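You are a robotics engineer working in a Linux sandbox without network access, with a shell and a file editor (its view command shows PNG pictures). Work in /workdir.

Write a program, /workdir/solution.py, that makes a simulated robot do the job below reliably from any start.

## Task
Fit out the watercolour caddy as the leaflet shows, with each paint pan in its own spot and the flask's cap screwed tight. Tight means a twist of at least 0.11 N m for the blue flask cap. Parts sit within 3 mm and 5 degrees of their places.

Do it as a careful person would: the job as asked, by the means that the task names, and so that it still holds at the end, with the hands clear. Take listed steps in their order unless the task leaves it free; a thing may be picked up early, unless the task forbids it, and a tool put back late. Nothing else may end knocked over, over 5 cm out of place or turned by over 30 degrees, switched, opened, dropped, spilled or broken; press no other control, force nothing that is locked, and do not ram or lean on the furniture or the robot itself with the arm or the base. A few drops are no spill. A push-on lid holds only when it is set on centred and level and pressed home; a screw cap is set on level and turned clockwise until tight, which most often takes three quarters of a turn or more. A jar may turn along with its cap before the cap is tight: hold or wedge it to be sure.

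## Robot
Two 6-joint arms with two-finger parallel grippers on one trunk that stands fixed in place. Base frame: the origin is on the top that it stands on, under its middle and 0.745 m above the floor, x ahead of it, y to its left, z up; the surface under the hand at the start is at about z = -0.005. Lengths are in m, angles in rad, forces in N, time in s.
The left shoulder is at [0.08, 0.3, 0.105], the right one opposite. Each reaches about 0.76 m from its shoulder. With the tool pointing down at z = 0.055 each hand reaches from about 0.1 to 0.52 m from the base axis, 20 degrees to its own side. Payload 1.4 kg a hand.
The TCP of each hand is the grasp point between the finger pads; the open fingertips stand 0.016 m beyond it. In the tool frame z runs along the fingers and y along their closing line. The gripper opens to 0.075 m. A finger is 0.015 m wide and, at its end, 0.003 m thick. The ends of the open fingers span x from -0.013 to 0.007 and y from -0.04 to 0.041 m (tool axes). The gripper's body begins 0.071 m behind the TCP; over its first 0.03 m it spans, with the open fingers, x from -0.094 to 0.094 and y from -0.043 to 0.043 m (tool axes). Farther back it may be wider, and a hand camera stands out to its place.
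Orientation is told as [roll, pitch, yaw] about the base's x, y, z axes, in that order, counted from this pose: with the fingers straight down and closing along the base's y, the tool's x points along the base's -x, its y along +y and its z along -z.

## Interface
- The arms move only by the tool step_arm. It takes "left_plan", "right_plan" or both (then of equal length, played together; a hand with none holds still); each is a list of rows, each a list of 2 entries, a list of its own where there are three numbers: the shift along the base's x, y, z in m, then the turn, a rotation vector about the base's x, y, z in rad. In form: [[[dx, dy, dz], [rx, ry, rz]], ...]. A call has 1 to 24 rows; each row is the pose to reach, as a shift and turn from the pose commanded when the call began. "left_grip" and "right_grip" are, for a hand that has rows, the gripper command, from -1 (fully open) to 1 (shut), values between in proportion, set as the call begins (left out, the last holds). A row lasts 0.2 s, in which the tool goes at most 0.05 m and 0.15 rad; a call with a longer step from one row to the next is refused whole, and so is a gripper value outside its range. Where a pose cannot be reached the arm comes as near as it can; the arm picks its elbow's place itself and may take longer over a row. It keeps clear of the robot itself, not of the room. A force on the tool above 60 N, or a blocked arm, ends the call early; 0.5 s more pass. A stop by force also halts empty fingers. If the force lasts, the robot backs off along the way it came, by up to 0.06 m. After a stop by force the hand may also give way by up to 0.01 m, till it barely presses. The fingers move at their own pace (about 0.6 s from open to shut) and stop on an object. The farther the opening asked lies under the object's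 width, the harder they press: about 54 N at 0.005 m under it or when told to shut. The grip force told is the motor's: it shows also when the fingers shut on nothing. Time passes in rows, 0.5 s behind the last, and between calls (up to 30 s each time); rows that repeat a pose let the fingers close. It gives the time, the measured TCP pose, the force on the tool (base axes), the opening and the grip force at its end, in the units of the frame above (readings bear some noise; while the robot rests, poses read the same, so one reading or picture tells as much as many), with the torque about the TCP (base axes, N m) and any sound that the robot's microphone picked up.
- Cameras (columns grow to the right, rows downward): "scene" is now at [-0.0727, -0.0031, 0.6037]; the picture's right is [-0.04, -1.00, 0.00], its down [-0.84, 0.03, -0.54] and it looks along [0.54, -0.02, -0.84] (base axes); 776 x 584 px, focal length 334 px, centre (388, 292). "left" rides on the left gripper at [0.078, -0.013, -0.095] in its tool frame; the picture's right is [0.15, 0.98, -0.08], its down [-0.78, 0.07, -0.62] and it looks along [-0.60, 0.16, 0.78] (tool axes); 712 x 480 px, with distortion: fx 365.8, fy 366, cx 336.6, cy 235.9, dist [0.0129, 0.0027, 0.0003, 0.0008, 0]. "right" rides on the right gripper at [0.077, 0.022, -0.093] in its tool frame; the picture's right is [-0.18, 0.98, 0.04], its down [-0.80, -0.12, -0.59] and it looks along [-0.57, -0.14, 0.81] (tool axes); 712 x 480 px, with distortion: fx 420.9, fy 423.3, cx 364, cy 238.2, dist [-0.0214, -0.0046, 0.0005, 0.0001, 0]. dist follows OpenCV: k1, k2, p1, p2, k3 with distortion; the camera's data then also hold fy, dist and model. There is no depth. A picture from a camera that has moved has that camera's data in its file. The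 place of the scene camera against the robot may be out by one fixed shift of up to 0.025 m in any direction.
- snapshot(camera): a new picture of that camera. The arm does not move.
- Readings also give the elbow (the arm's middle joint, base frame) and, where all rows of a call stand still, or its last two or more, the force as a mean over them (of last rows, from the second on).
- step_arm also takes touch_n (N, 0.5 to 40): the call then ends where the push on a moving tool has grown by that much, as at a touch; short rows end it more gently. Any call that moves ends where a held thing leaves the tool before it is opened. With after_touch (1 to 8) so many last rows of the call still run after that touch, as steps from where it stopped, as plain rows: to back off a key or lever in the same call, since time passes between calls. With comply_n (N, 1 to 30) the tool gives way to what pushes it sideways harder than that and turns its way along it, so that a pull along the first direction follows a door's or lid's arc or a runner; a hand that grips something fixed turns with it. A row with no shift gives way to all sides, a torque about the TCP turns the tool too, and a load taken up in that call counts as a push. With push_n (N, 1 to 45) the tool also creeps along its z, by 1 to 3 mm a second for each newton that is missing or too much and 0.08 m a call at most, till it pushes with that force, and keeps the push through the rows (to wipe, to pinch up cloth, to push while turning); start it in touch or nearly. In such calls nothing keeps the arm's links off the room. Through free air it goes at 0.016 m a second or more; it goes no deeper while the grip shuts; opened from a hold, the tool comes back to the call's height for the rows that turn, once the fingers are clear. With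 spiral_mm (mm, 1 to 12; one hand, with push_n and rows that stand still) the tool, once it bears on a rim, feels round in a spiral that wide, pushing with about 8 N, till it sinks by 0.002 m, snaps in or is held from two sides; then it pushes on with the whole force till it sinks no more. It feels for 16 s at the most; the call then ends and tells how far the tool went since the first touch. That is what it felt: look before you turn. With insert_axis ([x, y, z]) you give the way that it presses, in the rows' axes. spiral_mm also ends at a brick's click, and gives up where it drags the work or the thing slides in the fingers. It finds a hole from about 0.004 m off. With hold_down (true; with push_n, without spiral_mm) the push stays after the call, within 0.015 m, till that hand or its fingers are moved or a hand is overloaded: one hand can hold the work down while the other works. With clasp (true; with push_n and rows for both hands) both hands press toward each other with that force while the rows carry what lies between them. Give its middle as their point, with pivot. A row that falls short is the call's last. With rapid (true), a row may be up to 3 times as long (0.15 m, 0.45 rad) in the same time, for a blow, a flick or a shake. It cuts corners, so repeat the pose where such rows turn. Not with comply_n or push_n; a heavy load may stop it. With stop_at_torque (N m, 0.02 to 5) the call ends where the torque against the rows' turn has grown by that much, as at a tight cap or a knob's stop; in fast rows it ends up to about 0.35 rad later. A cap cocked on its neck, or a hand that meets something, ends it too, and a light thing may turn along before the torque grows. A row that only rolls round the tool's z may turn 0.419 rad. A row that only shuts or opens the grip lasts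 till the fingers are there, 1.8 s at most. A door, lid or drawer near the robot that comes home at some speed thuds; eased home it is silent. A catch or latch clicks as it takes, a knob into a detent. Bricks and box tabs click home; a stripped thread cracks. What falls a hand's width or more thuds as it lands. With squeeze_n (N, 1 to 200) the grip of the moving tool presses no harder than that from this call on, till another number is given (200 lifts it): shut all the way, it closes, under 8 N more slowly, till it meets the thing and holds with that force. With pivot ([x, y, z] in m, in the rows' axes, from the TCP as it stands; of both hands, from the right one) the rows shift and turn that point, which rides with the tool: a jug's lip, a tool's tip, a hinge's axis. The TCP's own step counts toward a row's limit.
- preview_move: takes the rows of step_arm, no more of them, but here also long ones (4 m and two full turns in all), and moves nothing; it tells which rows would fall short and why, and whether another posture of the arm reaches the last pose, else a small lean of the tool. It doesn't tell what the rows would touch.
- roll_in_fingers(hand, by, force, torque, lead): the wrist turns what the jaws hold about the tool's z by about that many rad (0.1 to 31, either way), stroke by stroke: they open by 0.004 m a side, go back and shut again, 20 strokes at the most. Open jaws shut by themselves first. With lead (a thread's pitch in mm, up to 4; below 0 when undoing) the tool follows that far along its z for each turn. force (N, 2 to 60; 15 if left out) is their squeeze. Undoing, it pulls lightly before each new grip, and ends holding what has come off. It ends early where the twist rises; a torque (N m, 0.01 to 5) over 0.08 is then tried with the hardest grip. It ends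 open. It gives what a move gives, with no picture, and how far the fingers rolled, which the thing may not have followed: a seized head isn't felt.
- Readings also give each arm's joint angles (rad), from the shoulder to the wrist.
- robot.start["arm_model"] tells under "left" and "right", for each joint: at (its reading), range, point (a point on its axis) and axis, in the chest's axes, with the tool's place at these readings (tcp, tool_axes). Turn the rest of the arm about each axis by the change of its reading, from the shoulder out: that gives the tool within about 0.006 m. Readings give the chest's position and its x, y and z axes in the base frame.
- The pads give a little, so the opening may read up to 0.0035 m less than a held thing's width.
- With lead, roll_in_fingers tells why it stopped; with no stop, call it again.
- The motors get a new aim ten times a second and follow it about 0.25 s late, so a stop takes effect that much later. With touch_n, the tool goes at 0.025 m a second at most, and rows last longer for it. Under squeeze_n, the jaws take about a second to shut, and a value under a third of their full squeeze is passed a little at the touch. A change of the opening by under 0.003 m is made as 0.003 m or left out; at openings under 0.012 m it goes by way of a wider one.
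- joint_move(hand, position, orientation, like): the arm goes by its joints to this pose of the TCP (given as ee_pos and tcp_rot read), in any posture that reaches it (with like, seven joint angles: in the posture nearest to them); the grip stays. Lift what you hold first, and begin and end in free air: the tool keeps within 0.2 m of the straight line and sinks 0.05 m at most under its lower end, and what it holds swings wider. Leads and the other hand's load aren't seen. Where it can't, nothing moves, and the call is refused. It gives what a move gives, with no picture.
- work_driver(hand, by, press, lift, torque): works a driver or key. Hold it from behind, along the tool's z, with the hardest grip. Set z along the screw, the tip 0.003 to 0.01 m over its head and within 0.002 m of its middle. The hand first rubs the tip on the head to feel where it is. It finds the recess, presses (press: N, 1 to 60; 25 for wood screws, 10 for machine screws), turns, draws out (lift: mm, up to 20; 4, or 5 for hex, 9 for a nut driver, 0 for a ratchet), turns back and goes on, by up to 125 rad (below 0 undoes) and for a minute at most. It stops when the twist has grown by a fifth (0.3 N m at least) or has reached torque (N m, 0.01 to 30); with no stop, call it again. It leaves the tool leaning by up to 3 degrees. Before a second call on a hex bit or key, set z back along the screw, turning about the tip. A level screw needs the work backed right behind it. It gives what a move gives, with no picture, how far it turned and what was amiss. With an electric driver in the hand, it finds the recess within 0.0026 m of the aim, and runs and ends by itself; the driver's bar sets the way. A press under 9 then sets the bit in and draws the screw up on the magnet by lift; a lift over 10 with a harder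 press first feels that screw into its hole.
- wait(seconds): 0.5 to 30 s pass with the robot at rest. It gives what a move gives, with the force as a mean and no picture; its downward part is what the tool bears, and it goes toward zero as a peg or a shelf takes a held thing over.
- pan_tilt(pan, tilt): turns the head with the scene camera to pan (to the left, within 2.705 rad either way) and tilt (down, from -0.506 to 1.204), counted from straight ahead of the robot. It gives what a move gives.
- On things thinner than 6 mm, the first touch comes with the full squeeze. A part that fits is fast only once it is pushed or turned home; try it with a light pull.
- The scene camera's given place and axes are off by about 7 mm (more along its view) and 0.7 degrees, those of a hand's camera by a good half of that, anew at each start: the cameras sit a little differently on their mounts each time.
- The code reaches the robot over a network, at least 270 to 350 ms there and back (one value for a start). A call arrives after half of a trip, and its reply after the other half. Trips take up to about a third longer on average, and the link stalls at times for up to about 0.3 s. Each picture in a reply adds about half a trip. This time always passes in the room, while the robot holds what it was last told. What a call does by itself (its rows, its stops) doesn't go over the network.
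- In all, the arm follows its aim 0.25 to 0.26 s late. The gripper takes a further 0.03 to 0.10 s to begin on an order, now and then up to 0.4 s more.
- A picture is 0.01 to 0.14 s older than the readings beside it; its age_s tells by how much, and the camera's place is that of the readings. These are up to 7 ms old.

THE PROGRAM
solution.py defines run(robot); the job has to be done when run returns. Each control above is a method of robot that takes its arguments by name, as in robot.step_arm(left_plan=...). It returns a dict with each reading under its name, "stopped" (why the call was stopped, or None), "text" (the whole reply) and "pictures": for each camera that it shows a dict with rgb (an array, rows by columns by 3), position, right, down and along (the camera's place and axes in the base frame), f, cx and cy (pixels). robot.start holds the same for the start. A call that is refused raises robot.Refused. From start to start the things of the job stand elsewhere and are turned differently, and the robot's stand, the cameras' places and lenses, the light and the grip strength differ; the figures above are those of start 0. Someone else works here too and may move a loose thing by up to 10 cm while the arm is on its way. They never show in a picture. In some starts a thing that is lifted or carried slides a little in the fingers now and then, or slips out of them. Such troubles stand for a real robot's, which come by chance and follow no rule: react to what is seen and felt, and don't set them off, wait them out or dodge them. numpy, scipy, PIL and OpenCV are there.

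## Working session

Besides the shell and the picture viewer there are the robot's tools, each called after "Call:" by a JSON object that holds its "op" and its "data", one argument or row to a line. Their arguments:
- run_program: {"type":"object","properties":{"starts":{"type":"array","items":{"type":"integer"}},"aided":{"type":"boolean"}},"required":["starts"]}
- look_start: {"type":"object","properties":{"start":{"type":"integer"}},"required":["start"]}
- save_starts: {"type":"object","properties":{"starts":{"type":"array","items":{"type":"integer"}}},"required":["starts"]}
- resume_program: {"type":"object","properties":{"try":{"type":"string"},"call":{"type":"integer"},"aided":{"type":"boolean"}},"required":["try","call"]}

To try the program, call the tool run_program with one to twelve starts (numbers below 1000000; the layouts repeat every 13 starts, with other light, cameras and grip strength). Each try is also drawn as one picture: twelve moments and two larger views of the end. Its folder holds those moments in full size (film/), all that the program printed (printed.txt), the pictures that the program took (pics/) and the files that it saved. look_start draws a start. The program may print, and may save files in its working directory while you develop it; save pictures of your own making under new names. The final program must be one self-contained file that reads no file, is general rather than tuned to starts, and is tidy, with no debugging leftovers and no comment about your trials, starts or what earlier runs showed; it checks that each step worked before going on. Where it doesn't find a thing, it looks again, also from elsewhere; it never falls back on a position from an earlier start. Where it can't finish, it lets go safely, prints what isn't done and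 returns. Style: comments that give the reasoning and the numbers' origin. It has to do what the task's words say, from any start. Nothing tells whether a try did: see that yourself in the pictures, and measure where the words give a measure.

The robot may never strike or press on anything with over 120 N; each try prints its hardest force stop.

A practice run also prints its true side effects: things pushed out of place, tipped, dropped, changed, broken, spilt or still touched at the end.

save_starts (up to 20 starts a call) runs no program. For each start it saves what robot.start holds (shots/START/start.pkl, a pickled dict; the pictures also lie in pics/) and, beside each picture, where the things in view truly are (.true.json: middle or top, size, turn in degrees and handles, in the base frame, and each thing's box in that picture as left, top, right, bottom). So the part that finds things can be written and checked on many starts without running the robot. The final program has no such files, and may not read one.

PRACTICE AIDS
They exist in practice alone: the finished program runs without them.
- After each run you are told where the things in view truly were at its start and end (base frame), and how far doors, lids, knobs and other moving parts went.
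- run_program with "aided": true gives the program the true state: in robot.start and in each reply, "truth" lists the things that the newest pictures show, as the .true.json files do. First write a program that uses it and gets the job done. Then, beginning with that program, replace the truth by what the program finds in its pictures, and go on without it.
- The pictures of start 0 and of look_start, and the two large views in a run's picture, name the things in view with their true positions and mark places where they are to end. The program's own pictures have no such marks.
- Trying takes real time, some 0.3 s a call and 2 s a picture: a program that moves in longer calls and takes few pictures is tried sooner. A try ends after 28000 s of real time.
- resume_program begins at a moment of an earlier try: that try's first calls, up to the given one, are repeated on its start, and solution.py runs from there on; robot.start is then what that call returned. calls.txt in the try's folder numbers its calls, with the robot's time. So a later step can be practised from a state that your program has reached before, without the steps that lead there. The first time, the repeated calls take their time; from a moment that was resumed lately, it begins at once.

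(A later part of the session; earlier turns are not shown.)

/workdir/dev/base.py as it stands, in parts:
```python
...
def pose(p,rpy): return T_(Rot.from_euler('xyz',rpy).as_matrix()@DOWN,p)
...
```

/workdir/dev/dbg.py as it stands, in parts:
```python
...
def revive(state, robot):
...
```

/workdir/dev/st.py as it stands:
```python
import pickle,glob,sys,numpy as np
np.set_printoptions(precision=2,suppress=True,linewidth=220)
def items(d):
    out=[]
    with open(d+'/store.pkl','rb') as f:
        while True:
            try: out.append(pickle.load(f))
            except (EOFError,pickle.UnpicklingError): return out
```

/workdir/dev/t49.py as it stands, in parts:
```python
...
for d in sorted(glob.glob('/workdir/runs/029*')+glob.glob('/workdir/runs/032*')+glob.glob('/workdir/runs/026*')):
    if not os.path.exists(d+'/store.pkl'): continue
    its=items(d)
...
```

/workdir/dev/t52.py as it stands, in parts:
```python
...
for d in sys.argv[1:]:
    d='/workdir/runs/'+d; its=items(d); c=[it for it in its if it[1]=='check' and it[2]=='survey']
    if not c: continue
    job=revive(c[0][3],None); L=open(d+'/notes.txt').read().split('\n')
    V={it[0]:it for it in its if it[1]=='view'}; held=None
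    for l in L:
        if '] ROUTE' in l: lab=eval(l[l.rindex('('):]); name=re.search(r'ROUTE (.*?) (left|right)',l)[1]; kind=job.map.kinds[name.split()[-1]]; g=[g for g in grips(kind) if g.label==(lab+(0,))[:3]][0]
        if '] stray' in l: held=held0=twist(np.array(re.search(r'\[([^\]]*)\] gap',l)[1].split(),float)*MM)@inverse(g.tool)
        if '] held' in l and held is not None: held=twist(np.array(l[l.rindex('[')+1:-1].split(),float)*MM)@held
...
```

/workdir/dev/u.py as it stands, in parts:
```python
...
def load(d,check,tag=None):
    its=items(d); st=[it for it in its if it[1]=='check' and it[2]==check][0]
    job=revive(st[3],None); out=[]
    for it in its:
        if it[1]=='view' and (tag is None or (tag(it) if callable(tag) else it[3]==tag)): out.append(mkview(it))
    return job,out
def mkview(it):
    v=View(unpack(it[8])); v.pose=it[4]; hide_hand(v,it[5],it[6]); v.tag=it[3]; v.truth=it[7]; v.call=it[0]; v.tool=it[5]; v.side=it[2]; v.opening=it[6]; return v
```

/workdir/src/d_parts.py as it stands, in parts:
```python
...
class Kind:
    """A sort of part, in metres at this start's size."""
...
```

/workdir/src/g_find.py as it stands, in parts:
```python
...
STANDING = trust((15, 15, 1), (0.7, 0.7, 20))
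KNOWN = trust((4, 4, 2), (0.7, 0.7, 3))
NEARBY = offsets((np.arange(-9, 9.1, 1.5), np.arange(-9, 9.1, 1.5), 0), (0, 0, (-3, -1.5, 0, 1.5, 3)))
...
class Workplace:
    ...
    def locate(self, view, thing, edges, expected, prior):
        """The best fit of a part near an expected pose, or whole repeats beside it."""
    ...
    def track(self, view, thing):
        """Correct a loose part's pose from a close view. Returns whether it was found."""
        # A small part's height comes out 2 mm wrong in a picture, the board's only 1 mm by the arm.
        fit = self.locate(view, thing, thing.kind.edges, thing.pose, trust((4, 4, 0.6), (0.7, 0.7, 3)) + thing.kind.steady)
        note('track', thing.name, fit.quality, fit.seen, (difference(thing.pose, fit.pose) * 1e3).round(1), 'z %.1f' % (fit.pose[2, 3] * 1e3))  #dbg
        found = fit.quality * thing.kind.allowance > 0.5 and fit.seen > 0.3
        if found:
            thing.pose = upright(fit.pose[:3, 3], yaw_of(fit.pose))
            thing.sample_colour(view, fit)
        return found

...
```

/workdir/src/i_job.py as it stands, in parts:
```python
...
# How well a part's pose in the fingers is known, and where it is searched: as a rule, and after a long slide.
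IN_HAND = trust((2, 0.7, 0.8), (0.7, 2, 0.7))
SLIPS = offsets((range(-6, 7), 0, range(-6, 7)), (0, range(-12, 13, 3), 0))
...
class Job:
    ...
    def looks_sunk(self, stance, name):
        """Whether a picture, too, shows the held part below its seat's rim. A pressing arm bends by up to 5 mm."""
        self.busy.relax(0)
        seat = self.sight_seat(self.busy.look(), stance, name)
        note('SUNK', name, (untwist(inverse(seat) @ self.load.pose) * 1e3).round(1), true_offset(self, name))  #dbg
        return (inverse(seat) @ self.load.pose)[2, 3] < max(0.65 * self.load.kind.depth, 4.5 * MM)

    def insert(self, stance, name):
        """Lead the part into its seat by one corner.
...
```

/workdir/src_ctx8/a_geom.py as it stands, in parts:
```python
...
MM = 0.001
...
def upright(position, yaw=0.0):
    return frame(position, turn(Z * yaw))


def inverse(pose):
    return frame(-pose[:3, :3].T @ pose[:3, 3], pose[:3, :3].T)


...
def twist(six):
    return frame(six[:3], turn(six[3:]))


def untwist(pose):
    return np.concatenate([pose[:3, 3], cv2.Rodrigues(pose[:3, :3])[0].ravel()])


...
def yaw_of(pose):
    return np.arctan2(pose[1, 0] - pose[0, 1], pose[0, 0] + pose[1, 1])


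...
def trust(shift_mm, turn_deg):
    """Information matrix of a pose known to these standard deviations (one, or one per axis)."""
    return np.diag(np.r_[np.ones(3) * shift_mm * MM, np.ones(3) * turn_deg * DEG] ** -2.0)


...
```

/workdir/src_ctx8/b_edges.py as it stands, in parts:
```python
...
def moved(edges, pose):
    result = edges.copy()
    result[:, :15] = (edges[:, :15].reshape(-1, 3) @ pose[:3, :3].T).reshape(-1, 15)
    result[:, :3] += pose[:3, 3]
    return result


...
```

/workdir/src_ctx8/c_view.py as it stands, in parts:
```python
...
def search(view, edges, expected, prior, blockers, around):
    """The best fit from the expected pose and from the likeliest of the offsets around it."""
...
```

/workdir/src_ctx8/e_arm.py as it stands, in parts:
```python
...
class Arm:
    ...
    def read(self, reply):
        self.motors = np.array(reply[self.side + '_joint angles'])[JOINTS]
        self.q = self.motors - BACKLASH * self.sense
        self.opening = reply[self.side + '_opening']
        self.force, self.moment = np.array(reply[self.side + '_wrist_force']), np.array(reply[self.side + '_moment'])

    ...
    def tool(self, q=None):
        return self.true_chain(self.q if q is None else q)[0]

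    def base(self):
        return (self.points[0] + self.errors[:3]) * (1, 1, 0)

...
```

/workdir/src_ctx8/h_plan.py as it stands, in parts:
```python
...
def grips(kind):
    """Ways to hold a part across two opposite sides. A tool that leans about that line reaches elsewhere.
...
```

```bash
cd /workdir/dev && cat > t53.py <<'EOF'
from u import *
import u,re; u.note=lambda *a:None
# how deep parts sit in the fingers against what the take view shows with a weak height prior
R=[]
for d in sys.argv[1:]:
    d='/workdir/runs/'+d; its=items(d); c=[it for it in its if it[1]=='check' and it[2]=='survey']
    if not c: continue
    job=revive(c[0][3],None); L=open(d+'/notes.txt').read().split('\n')
    V={it[0]:it for it in its if it[1]=='view'}; held=None
    for l in L:
        if '] ROUTE' in l: lab=eval(l[l.rindex('('):]); name=re.search(r'ROUTE (.*?) (left|right)',l)[1]; kind=job.map.kinds[name.split()[-1]]; g=[g for g in grips(kind) if g.label==(lab+(0,))[:3]][0]; tv=None
        if '] track ' in l and tv is None and ' z ' in l: tv=int(l[1:l.index(']')]); z0=float(l.split()[-1])
        if '] stray' in l: held=twist(np.array(re.search(r'\[([^\]]*)\] gap',l)[1].split(),float)*MM)@inverse(g.tool)
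        if '] held' in l and held is not None and tv and kind.name!='brush':
            v=mkview(V[int(l[1:l.index(']')])])
            f=search(v,moved(kind.edges,held),v.tool,trust((4,.7,3),(.7,2,.7)),(),SLIPS); dz=untwist(inverse(v.tool)@f.pose)*1e3
            w=mkview(V[tv]); P=w.tool@inverse(g.tool); P=upright((*P[:2,3],z0*MM),yaw_of(P)); o=[]
            for s in (0.6,1.5,3,6):
                t=search(w,kind.edges,P,trust((6,6,s),(.7,.7,3)),(),NEARBY); o+=[t.pose[2,3]*1e3-z0,t.quality]
            arm=job.arms[v.side=='right']
            R.append((kind.name,d[-11:],tv,v.side,P[:2,3],np.linalg.norm(P[:3,3]-arm.base()),dz[2],f.quality,o,dz[0],z0))
            held=None
pickle.dump(R,open('t53.pkl','wb'))
for k in Kind.TABLE:
    A=np.array([[r[6],r[5]]+r[8] for r in R if r[0]==k and r[7]>.6 and abs(r[6])<9])
    if len(A): print(k,len(A),'dz mean %.1f sd %.1f'%(A[:,0].mean(),A[:,0].std()),'pct',np.percentile(A[:,0],[0,5,95,100]).round(1),'resid mean',(A[:,:1]+A[:,2::2]).mean(0).round(1),'sd',(A[:,:1]+A[:,2::2]).std(0).round(2),'q',A[:,3::2].mean(0).round(2),A[:,3::2].min(0).round(2),'corr r %.2f'%np.corrcoef(A[:,0],A[:,1])[0,1])
EOF
time python3 t53.py $(ls -la ../runs/0[234]*/store.pkl | awk '$5>8e6{print $9}' | sed 's#../runs/##; s#/store.pkl##' | tail -27) 2>&1 | head -70
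```

```text
rack 51 dz mean 0.1 sd 0.8 pct [-1.4 -1.   1.4  2.2] resid mean [0.3 0.3 0.3 0.3] sd [0.82 0.85 0.85 0.86] q [0.86 0.87 0.87 0.86] [0.68 0.7  0.71 0.71] corr r -0.03
pan 248 dz mean -1.4 sd 2.4 pct [-7.2 -5.3  2.4  6.6] resid mean [-1.3 -1.1 -1.2 -1.2] sd [2.3  2.17 2.29 2.36] q [0.81 0.81 0.82 0.82] [0.56 0.56 0.59 0.58] corr r -0.30
flask 14 dz mean 0.5 sd 2.3 pct [-6.3 -3.9  2.5  2.6] resid mean [0.5 0.5 0.6 0.4] sd [2.3  2.34 2.37 2.31] q [0.67 0.67 0.67 0.67] [0.52 0.5  0.51 0.5 ] corr r -0.49
cap 20 dz mean -0.8 sd 2.0 pct [-5.7 -4.8  2.   2.8] resid mean [-0.5  0.3  0.5  0.6] sd [1.91 1.21 1.16 1.16] q [0.81 0.85 0.85 0.85] [0.54 0.76 0.77 0.78] corr r -0.53
eraser 18 dz mean 1.2 sd 2.5 pct [-4.9 -4.4  4.2  5. ] resid mean [1.4 1.9 1.9 1.8] sd [2.37 1.84 1.89 1.95] q [0.69 0.7  0.71 0.71] [0.56 0.49 0.6  0.6 ] corr r -0.09
dish 28 dz mean -0.3 sd 1.4 pct [-2.7 -2.2  3.   4. ] resid mean [-0.   0.1  0.1  0.1] sd [1.44 1.45 1.45 1.45] q [0.93 0.93 0.93 0.93] [0.84 0.84 0.84 0.84] corr r -0.25
cup 14 dz mean 0.3 sd 1.0 pct [-1.9 -1.6  1.5  1.7] resid mean [0.2 0.1 0.1 0.1] sd [0.61 0.54 0.54 0.54] q [0.85 0.85 0.85 0.85] [0.76 0.75 0.75 0.75] corr r 0.08
real	1m10.533s
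user	1m0.465s
sys	0m5.425s
```

```bash
cd /workdir && cp -r src src_ctx9 && python3 - <<'EOF'
import sys; sys.path.insert(0,'/workdir/dev'); from ed import *
sub('src/i_job.py',"IN_HAND = trust((2, 0.7, 0.8), (0.7, 2, 0.7))","IN_HAND = trust((3, 0.7, 2), (0.7, 2, 0.7))")
sub('src/g_find.py',"""        # A small part's height comes out 2 mm wrong in a picture, the board's only 1 mm by the arm.
        fit = self.locate(view, thing, thing.kind.edges, thing.pose, trust((4, 4, 0.6), (0.7, 0.7, 3)) + thing.kind.steady)""",
"""        fit = self.locate(view, thing, thing.kind.edges, thing.pose, KNOWN + thing.kind.steady)""")
sub('src/g_find.py',"KNOWN = trust((4, 4, 2), (0.7, 0.7, 3))","KNOWN = trust((4, 4, 1.7), (0.7, 0.7, 3))")
EOF
cat dev/x3.py; cat dev/build.py; python3 dev/build.py dev/x3.py; grep -n "KNOWN" src/*
```

```text
_run = run
def run(robot):
    cv2.setNumThreads(1); _run(Counted(robot)); robot.pan_tilt(pan=0.3, tilt=1.0)
import sys,glob,re
parts=[open(f).read().strip('\n') for f in sorted(glob.glob('/workdir/src/*.py'))]
text='\n\n\n'.join(parts)+'\n'
if sys.argv[1:]==['final']:
    text=''.join(l for l in text.splitlines(True) if not l.rstrip().endswith('#dbg'))
else:
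    text+='\n\n'+open('/workdir/dev/dbg.py').read()+''.join('\n\n'+open(f).read() for f in sys.argv[1:])
compile(text,'solution.py','exec'); open('/workdir/solution.py','w').write(text); print(len(text.splitlines()),'lines')
1894 lines
src/g_find.py:5:KNOWN = trust((4, 4, 2), (0.7, 0.7, 3))
src/g_find.py:172:                    fit = Fit(view, kind.edges, pose, KNOWN, reaches=(8, 5, 3, 2))Traceback (most recent call last):
  File "<stdin>", line 2, in <module>
  File "/workdir/dev/ed.py", line 2, in sub
    f='/workdir/src/'+f; s=open(f).read(); assert a in s,(f,a); open(f,'w').write(s.replace(a,b) if n==0 else s.replace(a,b,n))
                           ~~~~^^^
FileNotFoundError: [Errno 2] No such file or directory: '/workdir/src/src/i_job.py'
```

```bash
cd /workdir && python3 - <<'EOF'
import sys; sys.path.insert(0,'/workdir/dev'); from ed import *
sub('i_job.py',"IN_HAND = trust((2, 0.7, 0.8), (0.7, 2, 0.7))","IN_HAND = trust((3, 0.7, 2), (0.7, 2, 0.7))")
sub('g_find.py',"""        # A small part's height comes out 2 mm wrong in a picture, the board's only 1 mm by the arm.
        fit = self.locate(view, thing, thing.kind.edges, thing.pose, trust((4, 4, 0.6), (0.7, 0.7, 3)) + thing.kind.steady)""",
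"""        fit = self.locate(view, thing, thing.kind.edges, thing.pose, KNOWN + thing.kind.steady)""")
sub('g_find.py',"KNOWN = trust((4, 4, 2), (0.7, 0.7, 3))","KNOWN = trust((4, 4, 1.7), (0.7, 0.7, 3))")
EOF
python3 dev/build.py dev/x3.py; grep -n "KNOWN\|IN_HAND" src/*; cat dev/sumr.py | head -30
```

```text
1893 lines
src/g_find.py:5:KNOWN = trust((4, 4, 1.7), (0.7, 0.7, 3))
src/g_find.py:172:                    fit = Fit(view, kind.edges, pose, KNOWN, reaches=(8, 5, 3, 2))
src/g_find.py:210:        fit = self.locate(view, thing, thing.kind.edges, thing.pose, KNOWN + thing.kind.steady)
src/i_job.py:6:IN_HAND = trust((3, 0.7, 2), (0.7, 2, 0.7))
src/i_job.py:194:        fit = search(view, edges, tool, IN_HAND + kind.steady, (), SLIPS)
import sys,glob,re
for d in sorted(glob.glob(f'/workdir/runs/{sys.argv[1]}_*'),key=lambda d:int(d.split('start')[1])):
    L=open(d+'/notes.txt').read().split('\n')
    pr=[l for l in L if 'PRESSED' in l]; names=[re.search(r'PRESSED (.*?) \(',l)[1] for l in pr]
    print('==',d.split('/')[-1],'routes',sum('ROUTE' in l for l in L),'presses',len(pr),'repeated',sorted({n for n in names if names.count(n)>1}),'turns',sum('TURN' in l for l in L),[l for l in L if 'CHECKPOINT' in l][-1:])
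    for l in L:
        if re.search('TROUBLE|STOP|TEXT',l): print('   ',l[:170])
    print('   ',[l for l in L if 'VOTES' in l][-1:])
```

Call:
{"op": "run_program", "data": {
  "starts": [88],
  "aided": true
}}

```text
start 88: the program ran to its end; ended at 1994 s after 962 calls; force stops 0; side effects: none; picture: runs/042_start88/film.png
truly, at the start (base frame, m): walnut watercolour caddy middle [0.275, 0.174, 0.02], turned -86.0 degrees; black pan rack middle [0.425, 0.176, 0.01], turned 94.0 degrees; black pan rack middle [0.448, -0.163, 0.01], turned -86.0 degrees; yellow paint pan middle [0.206, 0.356, 0.01], turned 58.0 degrees; red paint pan middle [0.27, -0.098, 0.01], turned -93.0 degrees; pink paint pan middle [0.341, 0.409, 0.01], turned 122.0 degrees; purple paint pan middle [0.288, 0.358, 0.01], turned 70.0 degrees; blue paint pan middle [0.389, -0.169, 0.01], turned 128.0 degrees; teal paint pan middle [0.32, -0.118, 0.01], turned -175.0 degrees; green paint pan middle [0.328, -0.167, 0.01], turned -92.0 degrees; beige paint pan middle [0.375, -0.114, 0.01], turned 69.0 degrees; brown paint pan middle [0.265, -0.155, 0.01], turned -128.0 degrees; grey paint pan middle [0.361, 0.365, 0.01], turned 63.0 degrees; square water flask middle [0.369, -0.253, 0.036], turned 74.0 degrees; small rinsing cup middle [0.461, -0.285, 0.022], turned -55.0 degrees; twin mixing dish middle [0.269, -0.301, 0.011], turned 7.0 degrees
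truly, at the end (base frame, m): walnut watercolour caddy middle [0.276, 0.174, 0.02], turned -86.0 degrees; black pan rack middle [0.35, 0.228, 0.025], turned 94.0 degrees; black pan rack middle [0.289, 0.224, 0.025], turned -86.0 degrees; yellow paint pan middle [0.346, 0.298, 0.036], turned 94.0 degrees; orange paint pan middle [0.347, 0.27, 0.036], turned -86.0 degrees; red paint pan middle [0.349, 0.242, 0.036], turned -86.0 degrees; pink paint pan middle [0.351, 0.214, 0.036], turned 94.0 degrees; purple paint pan middle [0.353, 0.187, 0.036], turned -86.0 degrees; blue paint pan middle [0.355, 0.159, 0.036], turned 94.0 degrees; teal paint pan middle [0.284, 0.293, 0.036], turned 94.0 degrees; green paint pan middle [0.286, 0.266, 0.036], turned -86.0 degrees; beige paint pan middle [0.288, 0.238, 0.036], turned 94.0 degrees; brown paint pan middle [0.29, 0.21, 0.036], turned -86.0 degrees; grey paint pan middle [0.292, 0.182, 0.036], turned -86.0 degrees; black paint pan middle [0.294, 0.154, 0.036], turned -86.0 degrees; square water flask middle [0.354, 0.077, 0.043], turned -177.0 degrees
The cap is tight at 0.24 N m.
While fitting the cup: the cup does not sit in its place.
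The caddy is fitted out.
```

```bash
cd /workdir; python3 dev/sumr.py 042 | head -20; grep -n "cup\|cap" runs/042_start88/notes.txt | grep -v guess | cut -c1-230 | head -70
```

```text
== 042_start88 routes 30 presses 26 repeated ['cap', 'cup'] turns 29 ['[932] CHECKPOINT brush cpu 90 t 1915']
    [856] TROUBLE the cup does not sit in its place
    ['[956] VOTES [5. 7. 7. 4. 6. 7. 8. 9. 6. 8. 6. 6. 6. 5. 5. 8. 8.]']
721:[557] track cap 0.799 0.759 [-1.4 -1.8 -0.4 -3.4 -0.4 -0.1] z -0.4
768:[594] ROUTE cap right False 0.348 0.565 (0, 0, 0)
771:[599] track cap 0.742 1.0 [0.2 2.1 0.5 3.8 1.7 1.4] z 0.1
772:[599] COLOUR cap None
777:[604] stray cap [-0.5 -0.  -0.   0.  -0.9 -0. ] gap 0.006 cost 0.347 dw -1.2
779:[607] held cap 0.965 0.556 [-1.5 -0.2  1.   2.1  3.8  0. ]
784:[613] ROUTE cap left True 0.434 1.019 (0, 0, 0)
787:[617] track cap 0.844 1.0 [ 0.5 -3.7  4.5 -4.8 10.6 -3.2] z 4.5
788:[617] COLOUR cap None
794:[623] stray cap [-0.5  0.   1.   0.  -0.3 -0. ] gap 0.006 cost 0.448 dw -1.2
796:[625] held cap 0.952 0.574 [  0.7   0.1  -1.6  -2.3 -14.7  -0. ]
799:[627] held cap 0.948 0.574 [-0.  -0.   0.   0.  -3.4 -0. ]
801:[627] STAGE cap left (0, 0, 0) (0, 0) look [-0.7  0.8 19.4] ('TRUE', array([ 1.9,  1.5, 20. ]), 1) [ 0.9  0.1 -0.6]
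803:[628] STAGE cap left (0, 0, 0) (0, 0) drag [ 0.8  2.1 12.1]  [0.6 0.4 2.8]
805:[629] STAGE cap left (0, 0, 0) (0, 0) press [ 1.   2.1 11.7]  [-1.2 -0.3  8.9]
806:[629] PRESSED cap (0, 0) [-2.  -1.1 12.  19.8 10.5  7. ] [-1.2 -0.3  8.9]
809:[632] held cap 0.953 0.574 [ 0.1 -0.  -0.1 -1.5 -9.  -0. ]
811:[632] STAGE cap left (0, 0, 0) (0, 0) look [ 0.3 -0.2 20.4] ('TRUE', array([ 0.8,  0.5, 21. ]), 1) [-1.2  0.1 -1. ]
813:[633] STAGE cap left (0, 0, 0) (0, 0) drag [ 1.5  1.  11.9]  [ 0.1 -0.7  4. ]
815:[634] STAGE cap left (0, 0, 0) (0, 0) press [ 1.4  1.4 11.1]  [-0.4 -0.4  7.3]
816:[634] PRESSED cap (0, 0) [-2.1 -0.1 11.4 24.   9.6  8.1] [-0.4 -0.4  7.3]
819:[637] held cap 0.952 0.574 [  0.1  -0.   -0.1  -0.3 -11.   -0. ]
821:[637] STAGE cap left (0, 0, 0) (0, 0) look [-0.3  0.1 20.2] ('TRUE', array([ 0.8,  0.5, 21. ]), 1) [-1.1  0.7 -1.6]
823:[638] STAGE cap left (0, 0, 0) (0, 0) drag [ 1.5  1.3 12.7]  [-0.1 -1.3  3.1]
825:[639] STAGE cap left (0, 0, 0) (0, 0) press [ 1.2  0.8 11.2]  [-1.3 -0.5  8.7]
826:[639] PRESSED cap (0, 0) [-1.7  0.2 11.4 18.4 10.6  6.2] [-1.3 -0.5  8.7]
830:[643] held cap 0.951 0.574 [-0.  -0.   0.   1.4 -8.9  0.1]
832:[643] STAGE cap left (0, 0, 0) (0, 0) look [-1.2  0.3 19.1] ('TRUE', array([ 0.8,  0.5, 20. ]), 0) [-0.2  0.9 -0.6]
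834:[644] STAGE cap left (0, 0, 0) (0, 0) drag [-0.3 -1.4 11.7]  [-0.4 -0.5  3.5]
836:[645] STAGE cap left (0, 0, 0) (0, 0) press [ 0.5 -0.7 11.2]  [ 0.  -1.1  7. ]
837:[645] PRESSED cap (0, 0) [-0.1  1.1 11.4 18.7  5.3  3. ] [ 0.  -1.1  7. ]
842:[650] held cap 0.948 0.574 [ 0.   0.   0.   1.1 -6.8  0.1]
844:[650] STAGE cap left (0, 0, 0) (0, 0) look [ 2.2  1.1 20.6] ('TRUE', array([ 2.9,  1.4, 21. ]), 0) [-0.4  0.2  0.3]
847:[652] STAGE cap left (0, 0, 0) (0, 0) drag [-0.5  0.6  6.4]  [ 0.5 -0.7 -1.1]
849:[653] STAGE cap left (0, 0, 0) (0, 0) press [0.5 0.8 3. ]  [ 0.6 -0.8  4.9]
850:[653] PRESSED cap (0, 0) [-0.9 -0.3  3.1  2.4  2.9  2.2] [ 0.6 -0.8  4.9]
852:[656] held cap 0.932 0.574 [  0.3  -0.   -0.2   1.8 -17.7   0.1]
854:[656] SUNK cap [ 1.4 -0.6  3.3  4.4 -8.3  0.2] ('TRUE', array([0.8, 0.5, 4. ]), 0)
946:[734] SEATED cap 0.819 1.0 off 1.095 [-0.3 -0.2 -0.8  5.5 21.  -0.1] None
947:[734] CHECKPOINT cap cpu 80 t 1502
1052:[819] ROUTE cup right True 0.493 0.927 (0, 0, 0)
1055:[823] track cup 0.855 1.0 [ 2.2  2.7 -2.7 -4.7  2.8 -4.1] z -2.7
1056:[823] COLOUR cup None
1062:[829] stray cup [-0.4 -0.   1.4 -0.   2.3 -0. ] gap 0.006 cost 0.505 dw -1.7
1064:[833] held cup 0.742 0.673 [  1.8   0.1   0.   -1.9 -14.4   0.1]
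1068:[836] held cup 0.801 0.673 [ 0.   0.  -0.  -0.6 -1.5 -0.1]
1070:[836] STAGE cup right (0, 0, 0) (1, 1) look [-4.9 -5.3 17. ] None [ 0.2 -0.1 -1.4]
1072:[837] STAGE cup right (0, 0, 0) (1, 1) touch [-4.3 -5.4  8.4]  [-1.   0.2  2.2]
1075:[838] STAGE cup right (0, 0, 0) (1, 1) drag [1.9 2.1 5.8]  [-0.1  1.6  2.2]
1077:[839] STAGE cup right (0, 0, 0) (1, 1) press [0.4 1.4 5.4]  [-1.4 -1.2  3.7]
1078:[839] PRESSED cup (1, 1) [ -0.1  -2.1   5.9 -20.5  -3.2  -5.1] [-1.4 -1.2  3.7]
1080:[842] held cup 0.707 0.673 [-0.2 -0.1  0.3  0.7 -5.1  0.1]
1082:[842] SUNK cup [ -0.4  -0.8   6.9 -17.6  -9.   -6.2] None
1087:[848] SEATED cup 0.623 1.0 off 4.886 [-0.2 -2.2  1.7 46.9 19.5  6. ] None
1093:[856] SEATED cup 0.794 1.0 off 5.904 [ 1.8 -2.2  0.5 79.9 -7.4  3.6] None
1095:[856] SEATED cup 0.672 1.0 off 5.258 [ 1.9 -2.4  0.7 55.5 -7.8 -7.3] None
1097:[856] SEATED cup 0.67 1.0 off 4.736 [  1.7  -2.4   1.1  44.4 -15.5  -4.6] None
1099:[856] TROUBLE the cup does not sit in its place
1103:[859] ROUTE cup right True 0.671 0.922 (0, 0, 0)
1106:[863] track cup 0.49 1.0 [-0.4 -0.2 -4.3 -2.2 -2.5  0.9] z 11.9
1107:[863] COLOUR cup None
1113:[869] stray cup [-0.5  0.   0.5 -0.   1.1  0. ] gap 0.006 cost 0.671 dw -1.4
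1115:[871] held cup 0.801 0.692 [  0.8   0.2   2.6   7.1 -12.3   0.2]
1119:[874] held cup 0.721 0.692 [ 0.  -0.  -0.   4.5  1.6  0. ]
1121:[874] STAGE cup right (0, 0, 0) (1, 1) look [-4.7 -3.6 17.8] ('TRUE', array([-5. , -2.8, 17.2]), 4) [1.4 1.7 0. ]
1123:[875] STAGE cup right (0, 0, 0) (1, 1) touch [-4.9 -5.3  8.8]  [1.  0.9 3. ]
1126:[876] STAGE cup right (0, 0, 0) (1, 1) drag [2.2 0.6 6.4]  [ 0.8 -0.8  0.9]
1128:[877] STAGE cup right (0, 0, 0) (1, 1) press [0.1 0.2 5.6]  [-2.8 -0.4  5.6]
1129:[877] PRESSED cup (1, 1) [  0.   -0.6   5.9 -13.3   0.9  -4.2] [-2.8 -0.4  5.6]
1131:[880] held cup 0.71 0.692 [-0.2 -0.1  0.3  2.5 -3.   0.4]
```

```bash
cd /workdir && sed -n 1131,1145p runs/042_start88/notes.txt | cut -c1-200; grep "SEATED cup" runs/042_start88/notes.txt | tail -8 | cut -c1-200; grep -H "PRESSED cup" runs/0[234]*/notes.txt | sed 's#runs/##; s#/notes.txt##' | cut -c1-150 | head -40; grep -c "PRESSED cap" runs/0[234]*/notes.txt | grep -v ":0" | sed 's#runs/##; s#/notes.txt##' | tr '\n' ' '
```

```text
[880] held cup 0.71 0.692 [-0.2 -0.1  0.3  2.5 -3.   0.4]
[880] caddy 0.607 350 [ 1.   0.1  1.8 11.6 -4.2 -6.7]
[880] SUNK cup [-0.5 -0.4  7.2 -9.4 -4.8 -6.6] ('TRUE', array([0.3, 0.9, 6.2]), 1)
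[881] play right 5 True [-0.   2.2  3.7  0.3 -0.  -2. ] [-0.4 -0.9 -1.8 -5.6  2.4  2. ] [ 0.7  0.2 -1. ] w 46.1
[882] play right 6 True [-5.8  5.2 -1.9  5.7 -7.8 -3.5] [ 0.6 -1.5 -2.1 -5.3 10.4 -1.6] [0.  0.2 0. ] w 46.1
[883] play right 4 True [-3.8  5.2  0.1  0.7 -2.8  1.4] [ 0.8 -1.  -2.3 -4.3  5.  -5. ] [ 0.3  1.4 -0.1] w 46.1
[884] play right 4 True [-3.8  5.2 -1.9  3.7 -0.8  2.2] [ 1.1 -1.3 -1.7 -5.9  3.6 -5.9] [1.  1.1 0.2] w 46.1
[885] held cup 0.704 0.692 [ 0.1  0.  -0.  -2.1  2.1  0. ]
[885] caddy 0.675 545 [-1.2  0.1  1.2  4.6  2.   8.2]
[885] STAGE cup right (0, 0, 0) (-1, -1) look [ 5.6  2.6 15.5] None [1.  1.1 0.2]
[886] play right 4 True [-5.1 -2.   6.3 -6.4 -1.3 -2. ] [ 1.7 -1.  -0.8  2.3  0.3 -3.1] [ 0.   1.1 -0.4] w 46.1
[887] play right 4 True [-4.1 -0.6 -2.7  2.8 -2.5  1. ] [ 1.2 -0.7  0.8  1.5  2.2 -5. ] [ 0.6  1.2 -1.2] w 46.1
[888] play right 4 True [-4.1 -0.7 -0.7  0.8 -4.7  1.6] [ 0.9 -0.6  0.3  2.6  4.2 -5.3] [-0.5 -0.5 -0.3] w 46.1
[889] play right 7 False [  1.8  -4.3 -11.9   9.9   6.1  -0.1] [ 0.7  1.   5.1  3.4 -8.   1.3] [-0.2  1.6  3.1] w 46.1
[889] STAGE cup right (0, 0, 0) (-1, -1) touch [5.6 5.5 9.6]  [-0.2  1.6  3.1]
[900] SEATED cup 0.903 1.0 off 0.967 [ 0.6 -0.3 -0.1  3.9  4.9  1.4] None
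[956] SEATED cup 0.886 0.745 off 1.147 [ 0.1 -1.1 -0.2 -1.6  2.6 -0.6] None
[956] SEATED cup 0.723 0.653 off 1.559 [ 0.1 -1.2  0.1  7.8 -0.8 -0. ] None
[956] SEATED cup 0.925 1.0 off 0.969 [  0.1  -0.1   0.6 -10.6   6.3   4.4] None
[956] SEATED cup 0.956 0.724 off 0.53 [ 0.3  0.1  0.4 -0.4 -6.5  5.1] None
[956] SEATED cup 0.925 0.786 off 0.642 [ 0.4 -0.4 -0.4 -0.8 -6.6 -8.2] None
[956] SEATED cup 0.93 0.643 off 1.095 [ 0.4 -0.7 -0.6  3.  -1.  -1.7] None
[956] SEATED cup 0.939 1.0 off 0.337 [ 0.  -0.1  0.1  0.5  3.7  5.7] None
021_start52:[659] PRESSED cup (1, 1) [-1.6 -0.5  0.1 -3.4  8.7 -1.5] [-0.5 -1.   1.3]
022_start66:[751] PRESSED cup (1, 1) [ 0.3 -1.2 -0.5  4.6  0.5 -4.5] [-0.9 -1.2  0. ]
022_start67:[827] PRESSED cup (1, 1) [0.5 0.2 5.4 2.9 0.4 0.6] [-0.9 -1.4  4.5]
022_start67:[836] PRESSED cup (-1, -1) [-1.   0.4  1.1 10.7 -2.6 -0.8] [0.9 0.8 0.7]
024_start69:[846] PRESSED cup (-1, -1) [-2.  -2.2  9.1 16.4  9.9  0. ] [0.  0.6 2.2]
024_start69:[859] PRESSED cup (-1, 1) [-2.  -1.1  4.6  4.  -1.6 -4.3] [-0.6 -0.6  0.3]
025_start71:[773] PRESSED cup (-1, -1) [ 0.1  1.2  0.3  4.7 -0.5 -5.8] [-0.2  0.8  0.1]
026_start73:[777] PRESSED cup (1, 1) [-0.2  0.3 -0.9  4.6  2.7  3.8] [-1.3 -0.3  2.1]
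026_start75:[780] PRESSED cup (1, 1) [-0.   0.7 -0.1  3.5  7.3  1.6] [ 0.  -1.7  2.8]
026_start76:[739] PRESSED cup (1, 1) [-1.5 -0.8 -0.1 -5.4  4.8  3.4] [0.4 0.1 4.5]
026_start77:[766] PRESSED cup (1, 1) [ 1.2  0.5 -0.9  9.1 -4.7 -1.4] [-0.8  0.2  0.5]
028_start72:[790] PRESSED cup (1, 1) [-0.2 -0.2 -0.5 -0.8 -5.3 -1.9] [-0.4 -0.9  3.5]
029_start74:[744] PRESSED cup (1, 1) [-0.4 -0.5  0.3 -6.5 -3.7  0.3] [-1.3 -1.   2.5]
029_start79:[1353] PRESSED cup (1, 1) [-0.7  0.5 -0.8  3.3 -1.5  1.1] [-0.9  0.5  1.4]
029_start80:[1064] PRESSED cup (1, 1) [-0.6 -0.1 -0.1 -8.6 -1.8 -0.5] [-0.2  1.   3.1]
029_start81:[718] PRESSED cup (-1, -1) [  0.8   0.3   5.9 -10.4   8.9  -1.8] [-0.4 -1.7  2.1]
029_start82:[816] PRESSED cup (-1, -1) [ 1.1 -0.9  0.5 -9.  -0.7  2.6] [-0.7 -1.2  0.7]
029_start83:[806] PRESSED cup (1, 1) [ 0.1  1.7  0.1  6.1 -1.4  7.8] [-1.1 -1.6  0.4]
030_start84:[972] PRESSED cup (1, 1) [-1.   0.6  4.6  7.   5.5  6.8] [-2.4 -0.2  7.3]
032_start110:[991] PRESSED cup (1, 1) [ 1.7  0.4  2.9  3.9 -5.3 -5.7] [-0.5  0.1  3. ]
042_start88:[839] PRESSED cup (1, 1) [ -0.1  -2.1   5.9 -20.5  -3.2  -5.1] [-1.4 -1.2  3.7]
042_start88:[877] PRESSED cup (1, 1) [  0.   -0.6   5.9 -13.3   0.9  -4.2] [-2.8 -0.4  5.6]
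042_start88:[891] PRESSED cup (-1, -1) [ 1.1 -0.2 -0.5 -9.5 -2.9 -2. ] [-0.7 -0.3  0.1]
021_start52:1 022_start66:1 022_start67:1 024_start69:1 025_start71:1 026_start73:1 026_start75:2 026_start76:1 026_start77:3 028_start72:1 029_start74:3 029_start79:2 029_start80:3 029_start81:1 029_start82:3 029_start83:5 030_start84:1 032_start110:1 041_start88:1 042_start88:5 
```

```bash
cd /workdir && grep -h "SUNK" runs/04*/notes.txt runs/032*/notes.txt | sed 's/.*SUNK //' | awk -F'[][]' '{split($2,a," "); printf "%s%s; ", $1, a[3]}' | cut -c1-1500; python3 - <<'EOF'
import sys; sys.path.insert(0,'/workdir/dev'); from ed import *
sub('i_job.py',"[2, 3] < max(0.65 * self.load.kind.depth, 4.5 * MM)","[2, 3] < (8 if name == 'cap' else 4.5) * MM")
EOF
python3 dev/build.py dev/x3.py
```

```text
far rack 1.2; near rack 0.7; yellow pan 1.9; orange pan 1.; red pan -0.1; pink pan 1.2; purple pan -0.2; blue pan -0.6; teal pan 1.5; green pan -0.3; beige pan 2.; brown pan -1.2; grey pan 1.2; black pan -0.9; flask -1.2; cap 7.5; far rack 1.2; near rack 0.5; yellow pan 2.6; orange pan 0.5; red pan 0.7; pink pan 0.9; purple pan 1.2; blue pan 1.1; teal pan -2.9; green pan 1.2; beige pan 1.; brown pan 1.5; grey pan 1.; black pan -0.2; flask 0.7; cap 3.3; eraser -3.6; dish 0.2; cup 6.9; cup 7.2; cup 0.2; brush 2.4; 
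1893 lines
```

Call:
{"op": "run_program", "data": {
  "starts": [89,92,93,94,95,96],
  "aided": true
}}

```text
start 89: the program ran to its end; ended at 1791 s after 864 calls; force stops 0; side effects: none; picture: runs/043_start89/film.png
truly, at the start (base frame, m): walnut watercolour caddy middle [0.287, 0.103, 0.018], turned -96.0 degrees; black pan rack middle [0.434, 0.098, 0.009], turned 77.0 degrees; black pan rack middle [0.378, -0.248, 0.009], turned 85.0 degrees; yellow paint pan middle [0.27, 0.368, 0.009], turned -161.0 degrees; orange paint pan middle [0.266, -0.223, 0.009], turned 168.0 degrees; red paint pan middle [0.218, -0.169, 0.009], turned -93.0 degrees; pink paint pan middle [0.324, 0.381, 0.009], turned -135.0 degrees; purple paint pan middle [0.208, -0.225, 0.009], turned 58.0 degrees; blue paint pan middle [0.409, 0.286, 0.009], turned -122.0 degrees; teal paint pan middle [0.316, -0.173, 0.009], turned -113.0 degrees; green paint pan middle [0.269, 0.289, 0.009], turned 53.0 degrees; beige paint pan middle [0.311, -0.216, 0.009], turned 132.0 degrees; brown paint pan middle [0.35, 0.281, 0.009], turned 137.0 degrees; grey paint pan middle [0.274, -0.166, 0.009], turned 3.0 degrees; black paint pan middle [0.401, 0.385, 0.009], turned -65.0 degrees; square water flask middle [0.32, -0.29, 0.032], turned -103.0 degrees
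truly, at the end (base frame, m): walnut watercolour caddy middle [0.288, 0.105, 0.018], turned -96.0 degrees; black pan rack middle [0.362, 0.14, 0.023], turned -96.0 degrees; black pan rack middle [0.308, 0.146, 0.023], turned -96.0 degrees; yellow paint pan middle [0.369, 0.202, 0.032], turned -96.0 degrees; orange paint pan middle [0.367, 0.177, 0.032], turned -96.0 degrees; red paint pan middle [0.364, 0.152, 0.032], turned -96.0 degrees; pink paint pan middle [0.361, 0.128, 0.032], turned 84.0 degrees; purple paint pan middle [0.358, 0.103, 0.032], turned -97.0 degrees; blue paint pan middle [0.355, 0.078, 0.032], turned 84.0 degrees; teal paint pan middle [0.315, 0.208, 0.032], turned -96.0 degrees; green paint pan middle [0.312, 0.184, 0.032], turned -96.0 degrees; beige paint pan middle [0.309, 0.159, 0.032], turned -96.0 degrees; brown paint pan middle [0.307, 0.134, 0.032], turned 83.0 degrees; grey paint pan middle [0.304, 0.109, 0.032], turned 84.0 degrees; black paint pan middle [0.301, 0.084, 0.032], turned 84.0 degrees; square water flask middle [0.341, 0.007, 0.039], turned 173.0 degrees
The cap is tight at 0.39 N m.
The caddy is fitted out.

start 92: the program ran to its end; ended at 1986 s after 948 calls; force stops 0; side effects: none; picture: runs/043_start92/film.png
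truly, at the start (base frame, m): walnut watercolour caddy middle [0.313, 0.084, 0.018], turned -107.0 degrees; black pan rack middle [0.454, 0.068, 0.01], turned 79.0 degrees; black pan rack middle [0.373, -0.273, 0.01], turned 81.0 degrees; yellow paint pan middle [0.309, -0.237, 0.01], turned 47.0 degrees; orange paint pan middle [0.432, 0.253, 0.01], turned 138.0 degrees; red paint pan middle [0.458, 0.331, 0.01], turned 141.0 degrees; pink paint pan middle [0.338, -0.196, 0.01], turned 82.0 degrees; purple paint pan middle [0.319, 0.356, 0.01], turned 56.0 degrees; blue paint pan middle [0.36, 0.262, 0.01], turned -84.0 degrees; teal paint pan middle [0.291, 0.309, 0.01], turned -168.0 degrees; green paint pan middle [0.223, -0.218, 0.01], turned 78.0 degrees; beige paint pan middle [0.261, -0.25, 0.01], turned -158.0 degrees; brown paint pan middle [0.229, -0.16, 0.01], turned 87.0 degrees; grey paint pan middle [0.357, 0.339, 0.01], turned 147.0 degrees; black paint pan middle [0.286, -0.172, 0.01], turned -152.0 degrees; square water flask middle [0.289, -0.306, 0.033], turned 79.0 degrees
truly, at the end (base frame, m): walnut watercolour caddy middle [0.314, 0.085, 0.018], turned -107.0 degrees; black pan rack middle [0.392, 0.106, 0.023], turned -107.0 degrees; black pan rack middle [0.34, 0.122, 0.023], turned 73.0 degrees; yellow paint pan middle [0.41, 0.166, 0.033], turned -107.0 degrees; orange paint pan middle [0.403, 0.142, 0.033], turned 73.0 degrees; red paint pan middle [0.396, 0.118, 0.033], turned 73.0 degrees; pink paint pan middle [0.389, 0.094, 0.033], turned 73.0 degrees; purple paint pan middle [0.381, 0.071, 0.033], turned -107.0 degrees; blue paint pan middle [0.374, 0.047, 0.033], turned -107.0 degrees; teal paint pan middle [0.358, 0.181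, 0.033], turned -107.0 degrees; green paint pan middle [0.351, 0.157, 0.033], turned 73.0 degrees; beige paint pan middle [0.343, 0.134, 0.033], turned 73.0 degrees; brown paint pan middle [0.336, 0.11, 0.033], turned 73.0 degrees; grey paint pan middle [0.329, 0.086, 0.033], turned 74.0 degrees; black paint pan middle [0.322, 0.062, 0.033], turned -107.0 degrees; square water flask middle [0.347, -0.02, 0.039], turned 72.0 degrees
The cap is tight at 0.32 N m.
While fitting the dish: the dish is not where it was.
While fitting the brush: the brush does not sit in its place.
The caddy is fitted out.

start 93: the program ran to its end; ended at 1891 s after 915 calls; force stops 0; side effects: none; picture: runs/043_start93/film.png
truly, at the start (base frame, m): walnut watercolour caddy middle [0.327, 0.17, 0.019], turned -96.0 degrees; black pan rack middle [0.475, 0.127, 0.01], turned 84.0 degrees; black pan rack middle [0.43, -0.192, 0.01], turned 83.0 degrees; yellow paint pan middle [0.338, -0.096, 0.01], turned -115.0 degrees; orange paint pan middle [0.29, 0.416, 0.01], turned -178.0 degrees; red paint pan middle [0.448, 0.401, 0.01], turned 27.0 degrees; pink paint pan middle [0.422, 0.338, 0.01], turned 134.0 degrees; purple paint pan middle [0.365, 0.341, 0.01], turned -120.0 degrees; blue paint pan middle [0.243, -0.192, 0.01], turned 105.0 degrees; teal paint pan middle [0.359, -0.159, 0.01], turned -133.0 degrees; green paint pan middle [0.277, -0.095, 0.01], turned -72.0 degrees; beige paint pan middle [0.325, -0.182, 0.01], turned -126.0 degrees; brown paint pan middle [0.298, 0.36, 0.01], turned -34.0 degrees; grey paint pan middle [0.398, 0.398, 0.01], turned 135.0 degrees; black paint pan middle [0.388, -0.125, 0.01], turned 150.0 degrees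; square water flask middle [0.368, -0.236, 0.035], turned 17.0 degrees
truly, at the end (base frame, m): walnut watercolour caddy middle [0.327, 0.171, 0.019], turned -96.0 degrees; black pan rack middle [0.406, 0.209, 0.024], turned 84.0 degrees; black pan rack middle [0.348, 0.216, 0.024], turned -96.0 degrees; yellow paint pan middle [0.413, 0.276, 0.035], turned -96.0 degrees; orange paint pan middle [0.41, 0.249, 0.035], turned 84.0 degrees; red paint pan middle [0.407, 0.223, 0.035], turned -96.0 degrees; pink paint pan middle [0.404, 0.196, 0.035], turned 84.0 degrees; purple paint pan middle [0.402, 0.17, 0.035], turned 84.0 degrees; blue paint pan middle [0.399, 0.143, 0.035], turned -97.0 degrees; teal paint pan middle [0.355, 0.282, 0.035], turned 84.0 degrees; green paint pan middle [0.352, 0.255, 0.035], turned -96.0 degrees; beige paint pan middle [0.349, 0.229, 0.035], turned -96.0 degrees; brown paint pan middle [0.346, 0.203, 0.035], turned -96.0 degrees; grey paint pan middle [0.343, 0.176, 0.035], turned 84.0 degrees; black paint pan middle [0.34, 0.149, 0.035], turned 83.0 degrees; square water flask middle [0.384, 0.067, 0.042], turned 83.0 degrees
While fitting the green pan: there is no room for the fingers at the green pan.
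The cap is tight at 0.40 N m.
While fitting the brush: the brush does not sit in its place.
The caddy is fitted out.

start 94: the program ran to its end; ended at 2028 s after 947 calls; force stops 0; side effects: none; picture: runs/043_start94/film.png
truly, at the start (base frame, m): walnut watercolour caddy middle [0.253, 0.187, 0.018], turned -84.0 degrees; black pan rack middle [0.398, 0.205, 0.009], turned 92.0 degrees; black pan rack middle [0.427, -0.146, 0.009], turned -90.0 degrees; yellow paint pan middle [0.376, -0.152, 0.009], turned -105.0 degrees; orange paint pan middle [0.369, -0.1, 0.009], turned -97.0 degrees; pink paint pan middle [0.327, -0.141, 0.009], turned 31.0 degrees; blue paint pan middle [0.265, -0.155, 0.009], turned 44.0 degrees; teal paint pan middle [0.331, 0.362, 0.009], turned -95.0 degrees; beige paint pan middle [0.316, -0.083, 0.009], turned 137.0 degrees; grey paint pan middle [0.271, 0.366, 0.009], turned 78.0 degrees; black paint pan middle [0.255, -0.087, 0.009], turned 81.0 degrees; square water flask middle [0.368, -0.215, 0.033], turned 70.0 degrees; small rinsing cup middle [0.462, -0.28, 0.02], turned 60.0 degrees; twin mixing dish middle [0.26, -0.305, 0.01], turned 21.0 degrees; pink block eraser middle [0.358, -0.291, 0.01], turned -48.0 degrees; red wash brush middle [0.387, 0.399, 0.014], turned -174.0 degrees
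truly, at the end (base frame, m): walnut watercolour caddy middle [0.253, 0.188, 0.018], turned -84.0 degrees; black pan rack middle [0.32, 0.241, 0.023], turned 96.0 degrees; black pan rack middle [0.263, 0.235, 0.023], turned 96.0 degrees; yellow paint pan middle [0.313, 0.305, 0.033], turned 96.0 degrees; orange paint pan middle [0.316, 0.279, 0.033], turned -84.0 degrees; red paint pan middle [0.319, 0.254, 0.033], turned 96.0 degrees; pink paint pan middle [0.321, 0.228, 0.033], turned -84.0 degrees; purple paint pan middle [0.324, 0.202, 0.033], turned 96.0 degrees; blue paint pan middle [0.327, 0.176, 0.033], turned -84.0 degrees; teal paint pan middle [0.257, 0.3, 0.033], turned 96.0 degrees; green paint pan middle [0.26, 0.274, 0.033], turned -84.0 degrees; beige paint pan middle [0.262, 0.247, 0.033], turned 96.0 degrees; brown paint pan middle [0.265, 0.222, 0.033], turned -84.0 degrees; grey paint pan middle [0.267, 0.196, 0.033], turned -85.0 degrees; black paint pan middle [0.27, 0.171, 0.033], turned 96.0 degrees; square water flask middle [0.328, 0.101, 0.04], turned 96.0 degrees
While fitting the near rack: the rack is not where it was.
The cap is tight at 0.22 N m.
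While fitting the eraser: the right arm was stopped: stopped in row 6 (right hand): the held thing left the tool; the commanded pose is now the measured one.
The caddy is fitted out.

start 95: the program ran to its end; ended at 1885 s after 908 calls; force stops 0; side effects: none; picture: runs/043_start95/film.png
truly, at the start (base frame, m): walnut watercolour caddy middle [0.259, 0.173, 0.021], turned -86.0 degrees; black pan rack middle [0.403, 0.183, 0.013], turned 85.0 degrees; black pan rack middle [0.449, -0.18, 0.013], turned 91.0 degrees; yellow paint pan middle [0.326, 0.347, 0.013], turned -82.0 degrees; red paint pan middle [0.313, -0.14, 0.013], turned 95.0 degrees; pink paint pan middle [0.315, 0.407, 0.013], turned 0.0 degrees; purple paint pan middle [0.383, -0.115, 0.013], turned 87.0 degrees; blue paint pan middle [0.275, -0.181, 0.013], turned -13.0 degrees; green paint pan middle [0.25, -0.12, 0.013], turned 68.0 degrees; beige paint pan middle [0.391, -0.152, 0.013], turned 107.0 degrees; brown paint pan middle [0.319, -0.184, 0.013], turned -169.0 degrees; grey paint pan middle [0.25, 0.376, 0.013], turned 160.0 degrees; black paint pan middle [0.191, 0.344, 0.013], turned 147.0 degrees; square water flask middle [0.368, -0.228, 0.035], turned -121.0 degrees; small rinsing cup middle [0.457, -0.293, 0.023], turned -118.0 degrees; twin mixing dish middle [0.274, -0.348, 0.014], turned -149.0 degrees
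truly, at the end (base frame, m): walnut watercolour caddy middle [0.26, 0.174, 0.021], turned -86.0 degrees; black pan rack middle [0.324, 0.221, 0.026], turned -86.0 degrees; black pan rack middle [0.271, 0.217, 0.026], turned 94.0 degrees; yellow paint pan middle [0.32, 0.281, 0.035], turned -86.0 degrees; orange paint pan middle [0.322, 0.256, 0.035], turned 94.0 degrees; red paint pan middle [0.323, 0.233, 0.035], turned -86.0 degrees; pink paint pan middle [0.325, 0.208, 0.035], turned -86.0 degrees; purple paint pan middle [0.327, 0.184, 0.035], turned -86.0 degrees; blue paint pan middle [0.329, 0.16, 0.035], turned -86.0 degrees; teal paint pan middle [0.267, 0.277, 0.035], turned -86.0 degrees; green paint pan middle [0.269, 0.253, 0.035], turned 94.0 degrees; beige paint pan middle [0.271, 0.229, 0.035], turned -86.0 degrees; brown paint pan middle [0.272, 0.205, 0.035], turned 94.0 degrees; grey paint pan middle [0.274, 0.181, 0.035], turned 94.0 degrees; black paint pan middle [0.276, 0.157, 0.035], turned 94.0 degrees; square water flask middle [0.328, 0.09, 0.042], turned 3.0 degrees
The cap is tight at 0.22 N m.
The caddy is fitted out.

start 96: the program ran to its end; ended at 1946 s after 932 calls; force stops 0; side effects: wj paints brush is still touched; picture: runs/043_start96/film.png
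truly, at the start (base frame, m): walnut watercolour caddy middle [0.24, 0.164, 0.025], turned -85.0 degrees; black pan rack middle [0.39, 0.174, 0.016], turned 95.0 degrees; black pan rack middle [0.42, -0.199, 0.016], turned 98.0 degrees; yellow paint pan middle [0.237, -0.133, 0.016], turned 136.0 degrees; orange paint pan middle [0.254, 0.379, 0.016], turned -172.0 degrees; purple paint pan middle [0.296, -0.145, 0.016], turned 21.0 degrees; blue paint pan middle [0.348, -0.151, 0.016], turned -1.0 degrees; teal paint pan middle [0.232, -0.203, 0.016], turned 95.0 degrees; beige paint pan middle [0.371, -0.099, 0.016], turned 128.0 degrees; brown paint pan middle [0.299, -0.205, 0.016], turned -29.0 degrees; grey paint pan middle [0.21, 0.353, 0.016], turned 133.0 degrees; black paint pan middle [0.337, 0.364, 0.016], turned 114.0 degrees; square water flask middle [0.349, -0.258, 0.04], turned 0.0 degrees; small rinsing cup middle [0.431, -0.337, 0.027], turned 77.0 degrees; twin mixing dish middle [0.269, -0.331, 0.017], turned -50.0 degrees; pink block eraser middle [0.363, -0.317, 0.017], turned -28.0 degrees
truly, at the end (base frame, m): walnut watercolour caddy middle [0.241, 0.164, 0.025], turned -85.0 degrees; black pan rack middle [0.31, 0.216, 0.03], turned 95.0 degrees; black pan rack middle [0.253, 0.211, 0.03], turned 95.0 degrees; yellow paint pan middle [0.305, 0.282, 0.04], turned 95.0 degrees; orange paint pan middle [0.307, 0.256, 0.04], turned 96.0 degrees; red paint pan middle [0.309, 0.229, 0.04], turned 95.0 degrees; teal paint pan middle [0.248, 0.277, 0.04], turned 95.0 degrees; green paint pan middle [0.25, 0.251, 0.04], turned -85.0 degrees; small rinsing cup middle [0.231, 0.067, 0.037], turned -2.0 degrees; pink block eraser middle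 [0.195, 0.156, 0.031], turned 95.0 degrees; red wash brush middle [0.297, -0.156, 0.014], turned 90.0 degrees; watercolour parts board middle [0.285, 0.052, 0.008], turned -85.0 degrees; watercolour leaflet middle [0.575, -0.195, 0.129], turned -84.0 degrees; blue painting t-shirt middle [0.535, 0.163, 0.031], its own corners (two of the hem, then the upper outer ends) [[0.615, 0.165, -0.002], [0.541, 0.141, -0.003], [0.51, 0.26, -0.003], [0.601, 0.095, -0.001]], the middle of its top edge [0.439, 0.208, -0.002], 17% lying open
While fitting the cap: the cap did not go in.
The cap is tight at 0.28 N m.
While fitting the brush: the brush is not where it was.
While fitting the brush: the left arm cannot reach there.
While fitting the brush: something lies where the brush was to be put down.
While fitting the brush: something lies where the brush was to be put down.
While fitting the brush: something lies where the brush was to be put down.
Giving up: fitting the brush did not succeed.
Traceback (most recent call last):
  File "solution.py", line 1795, in run
    job.assemble()
    ~~~~~~~~~~~~^^
  File "solution.py", line 1777, in assemble
    self.persist(f'fitting the {name}', lambda: self.fit_in(name))
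    ~~~~~~~~~~~~^^^^^^^^^^^^^^^^^^^^^^^^^^^^^^^^^^^^^^^^^^^^^^^^^^
  File "solution.py", line 1752, in persist
    raise Trouble(f'{what} did not succeed')
<run_path>.Trouble: fitting the brush did not succeed
The hands may not be clear: something lies where the brush was to be put down.
Not done: brush
```

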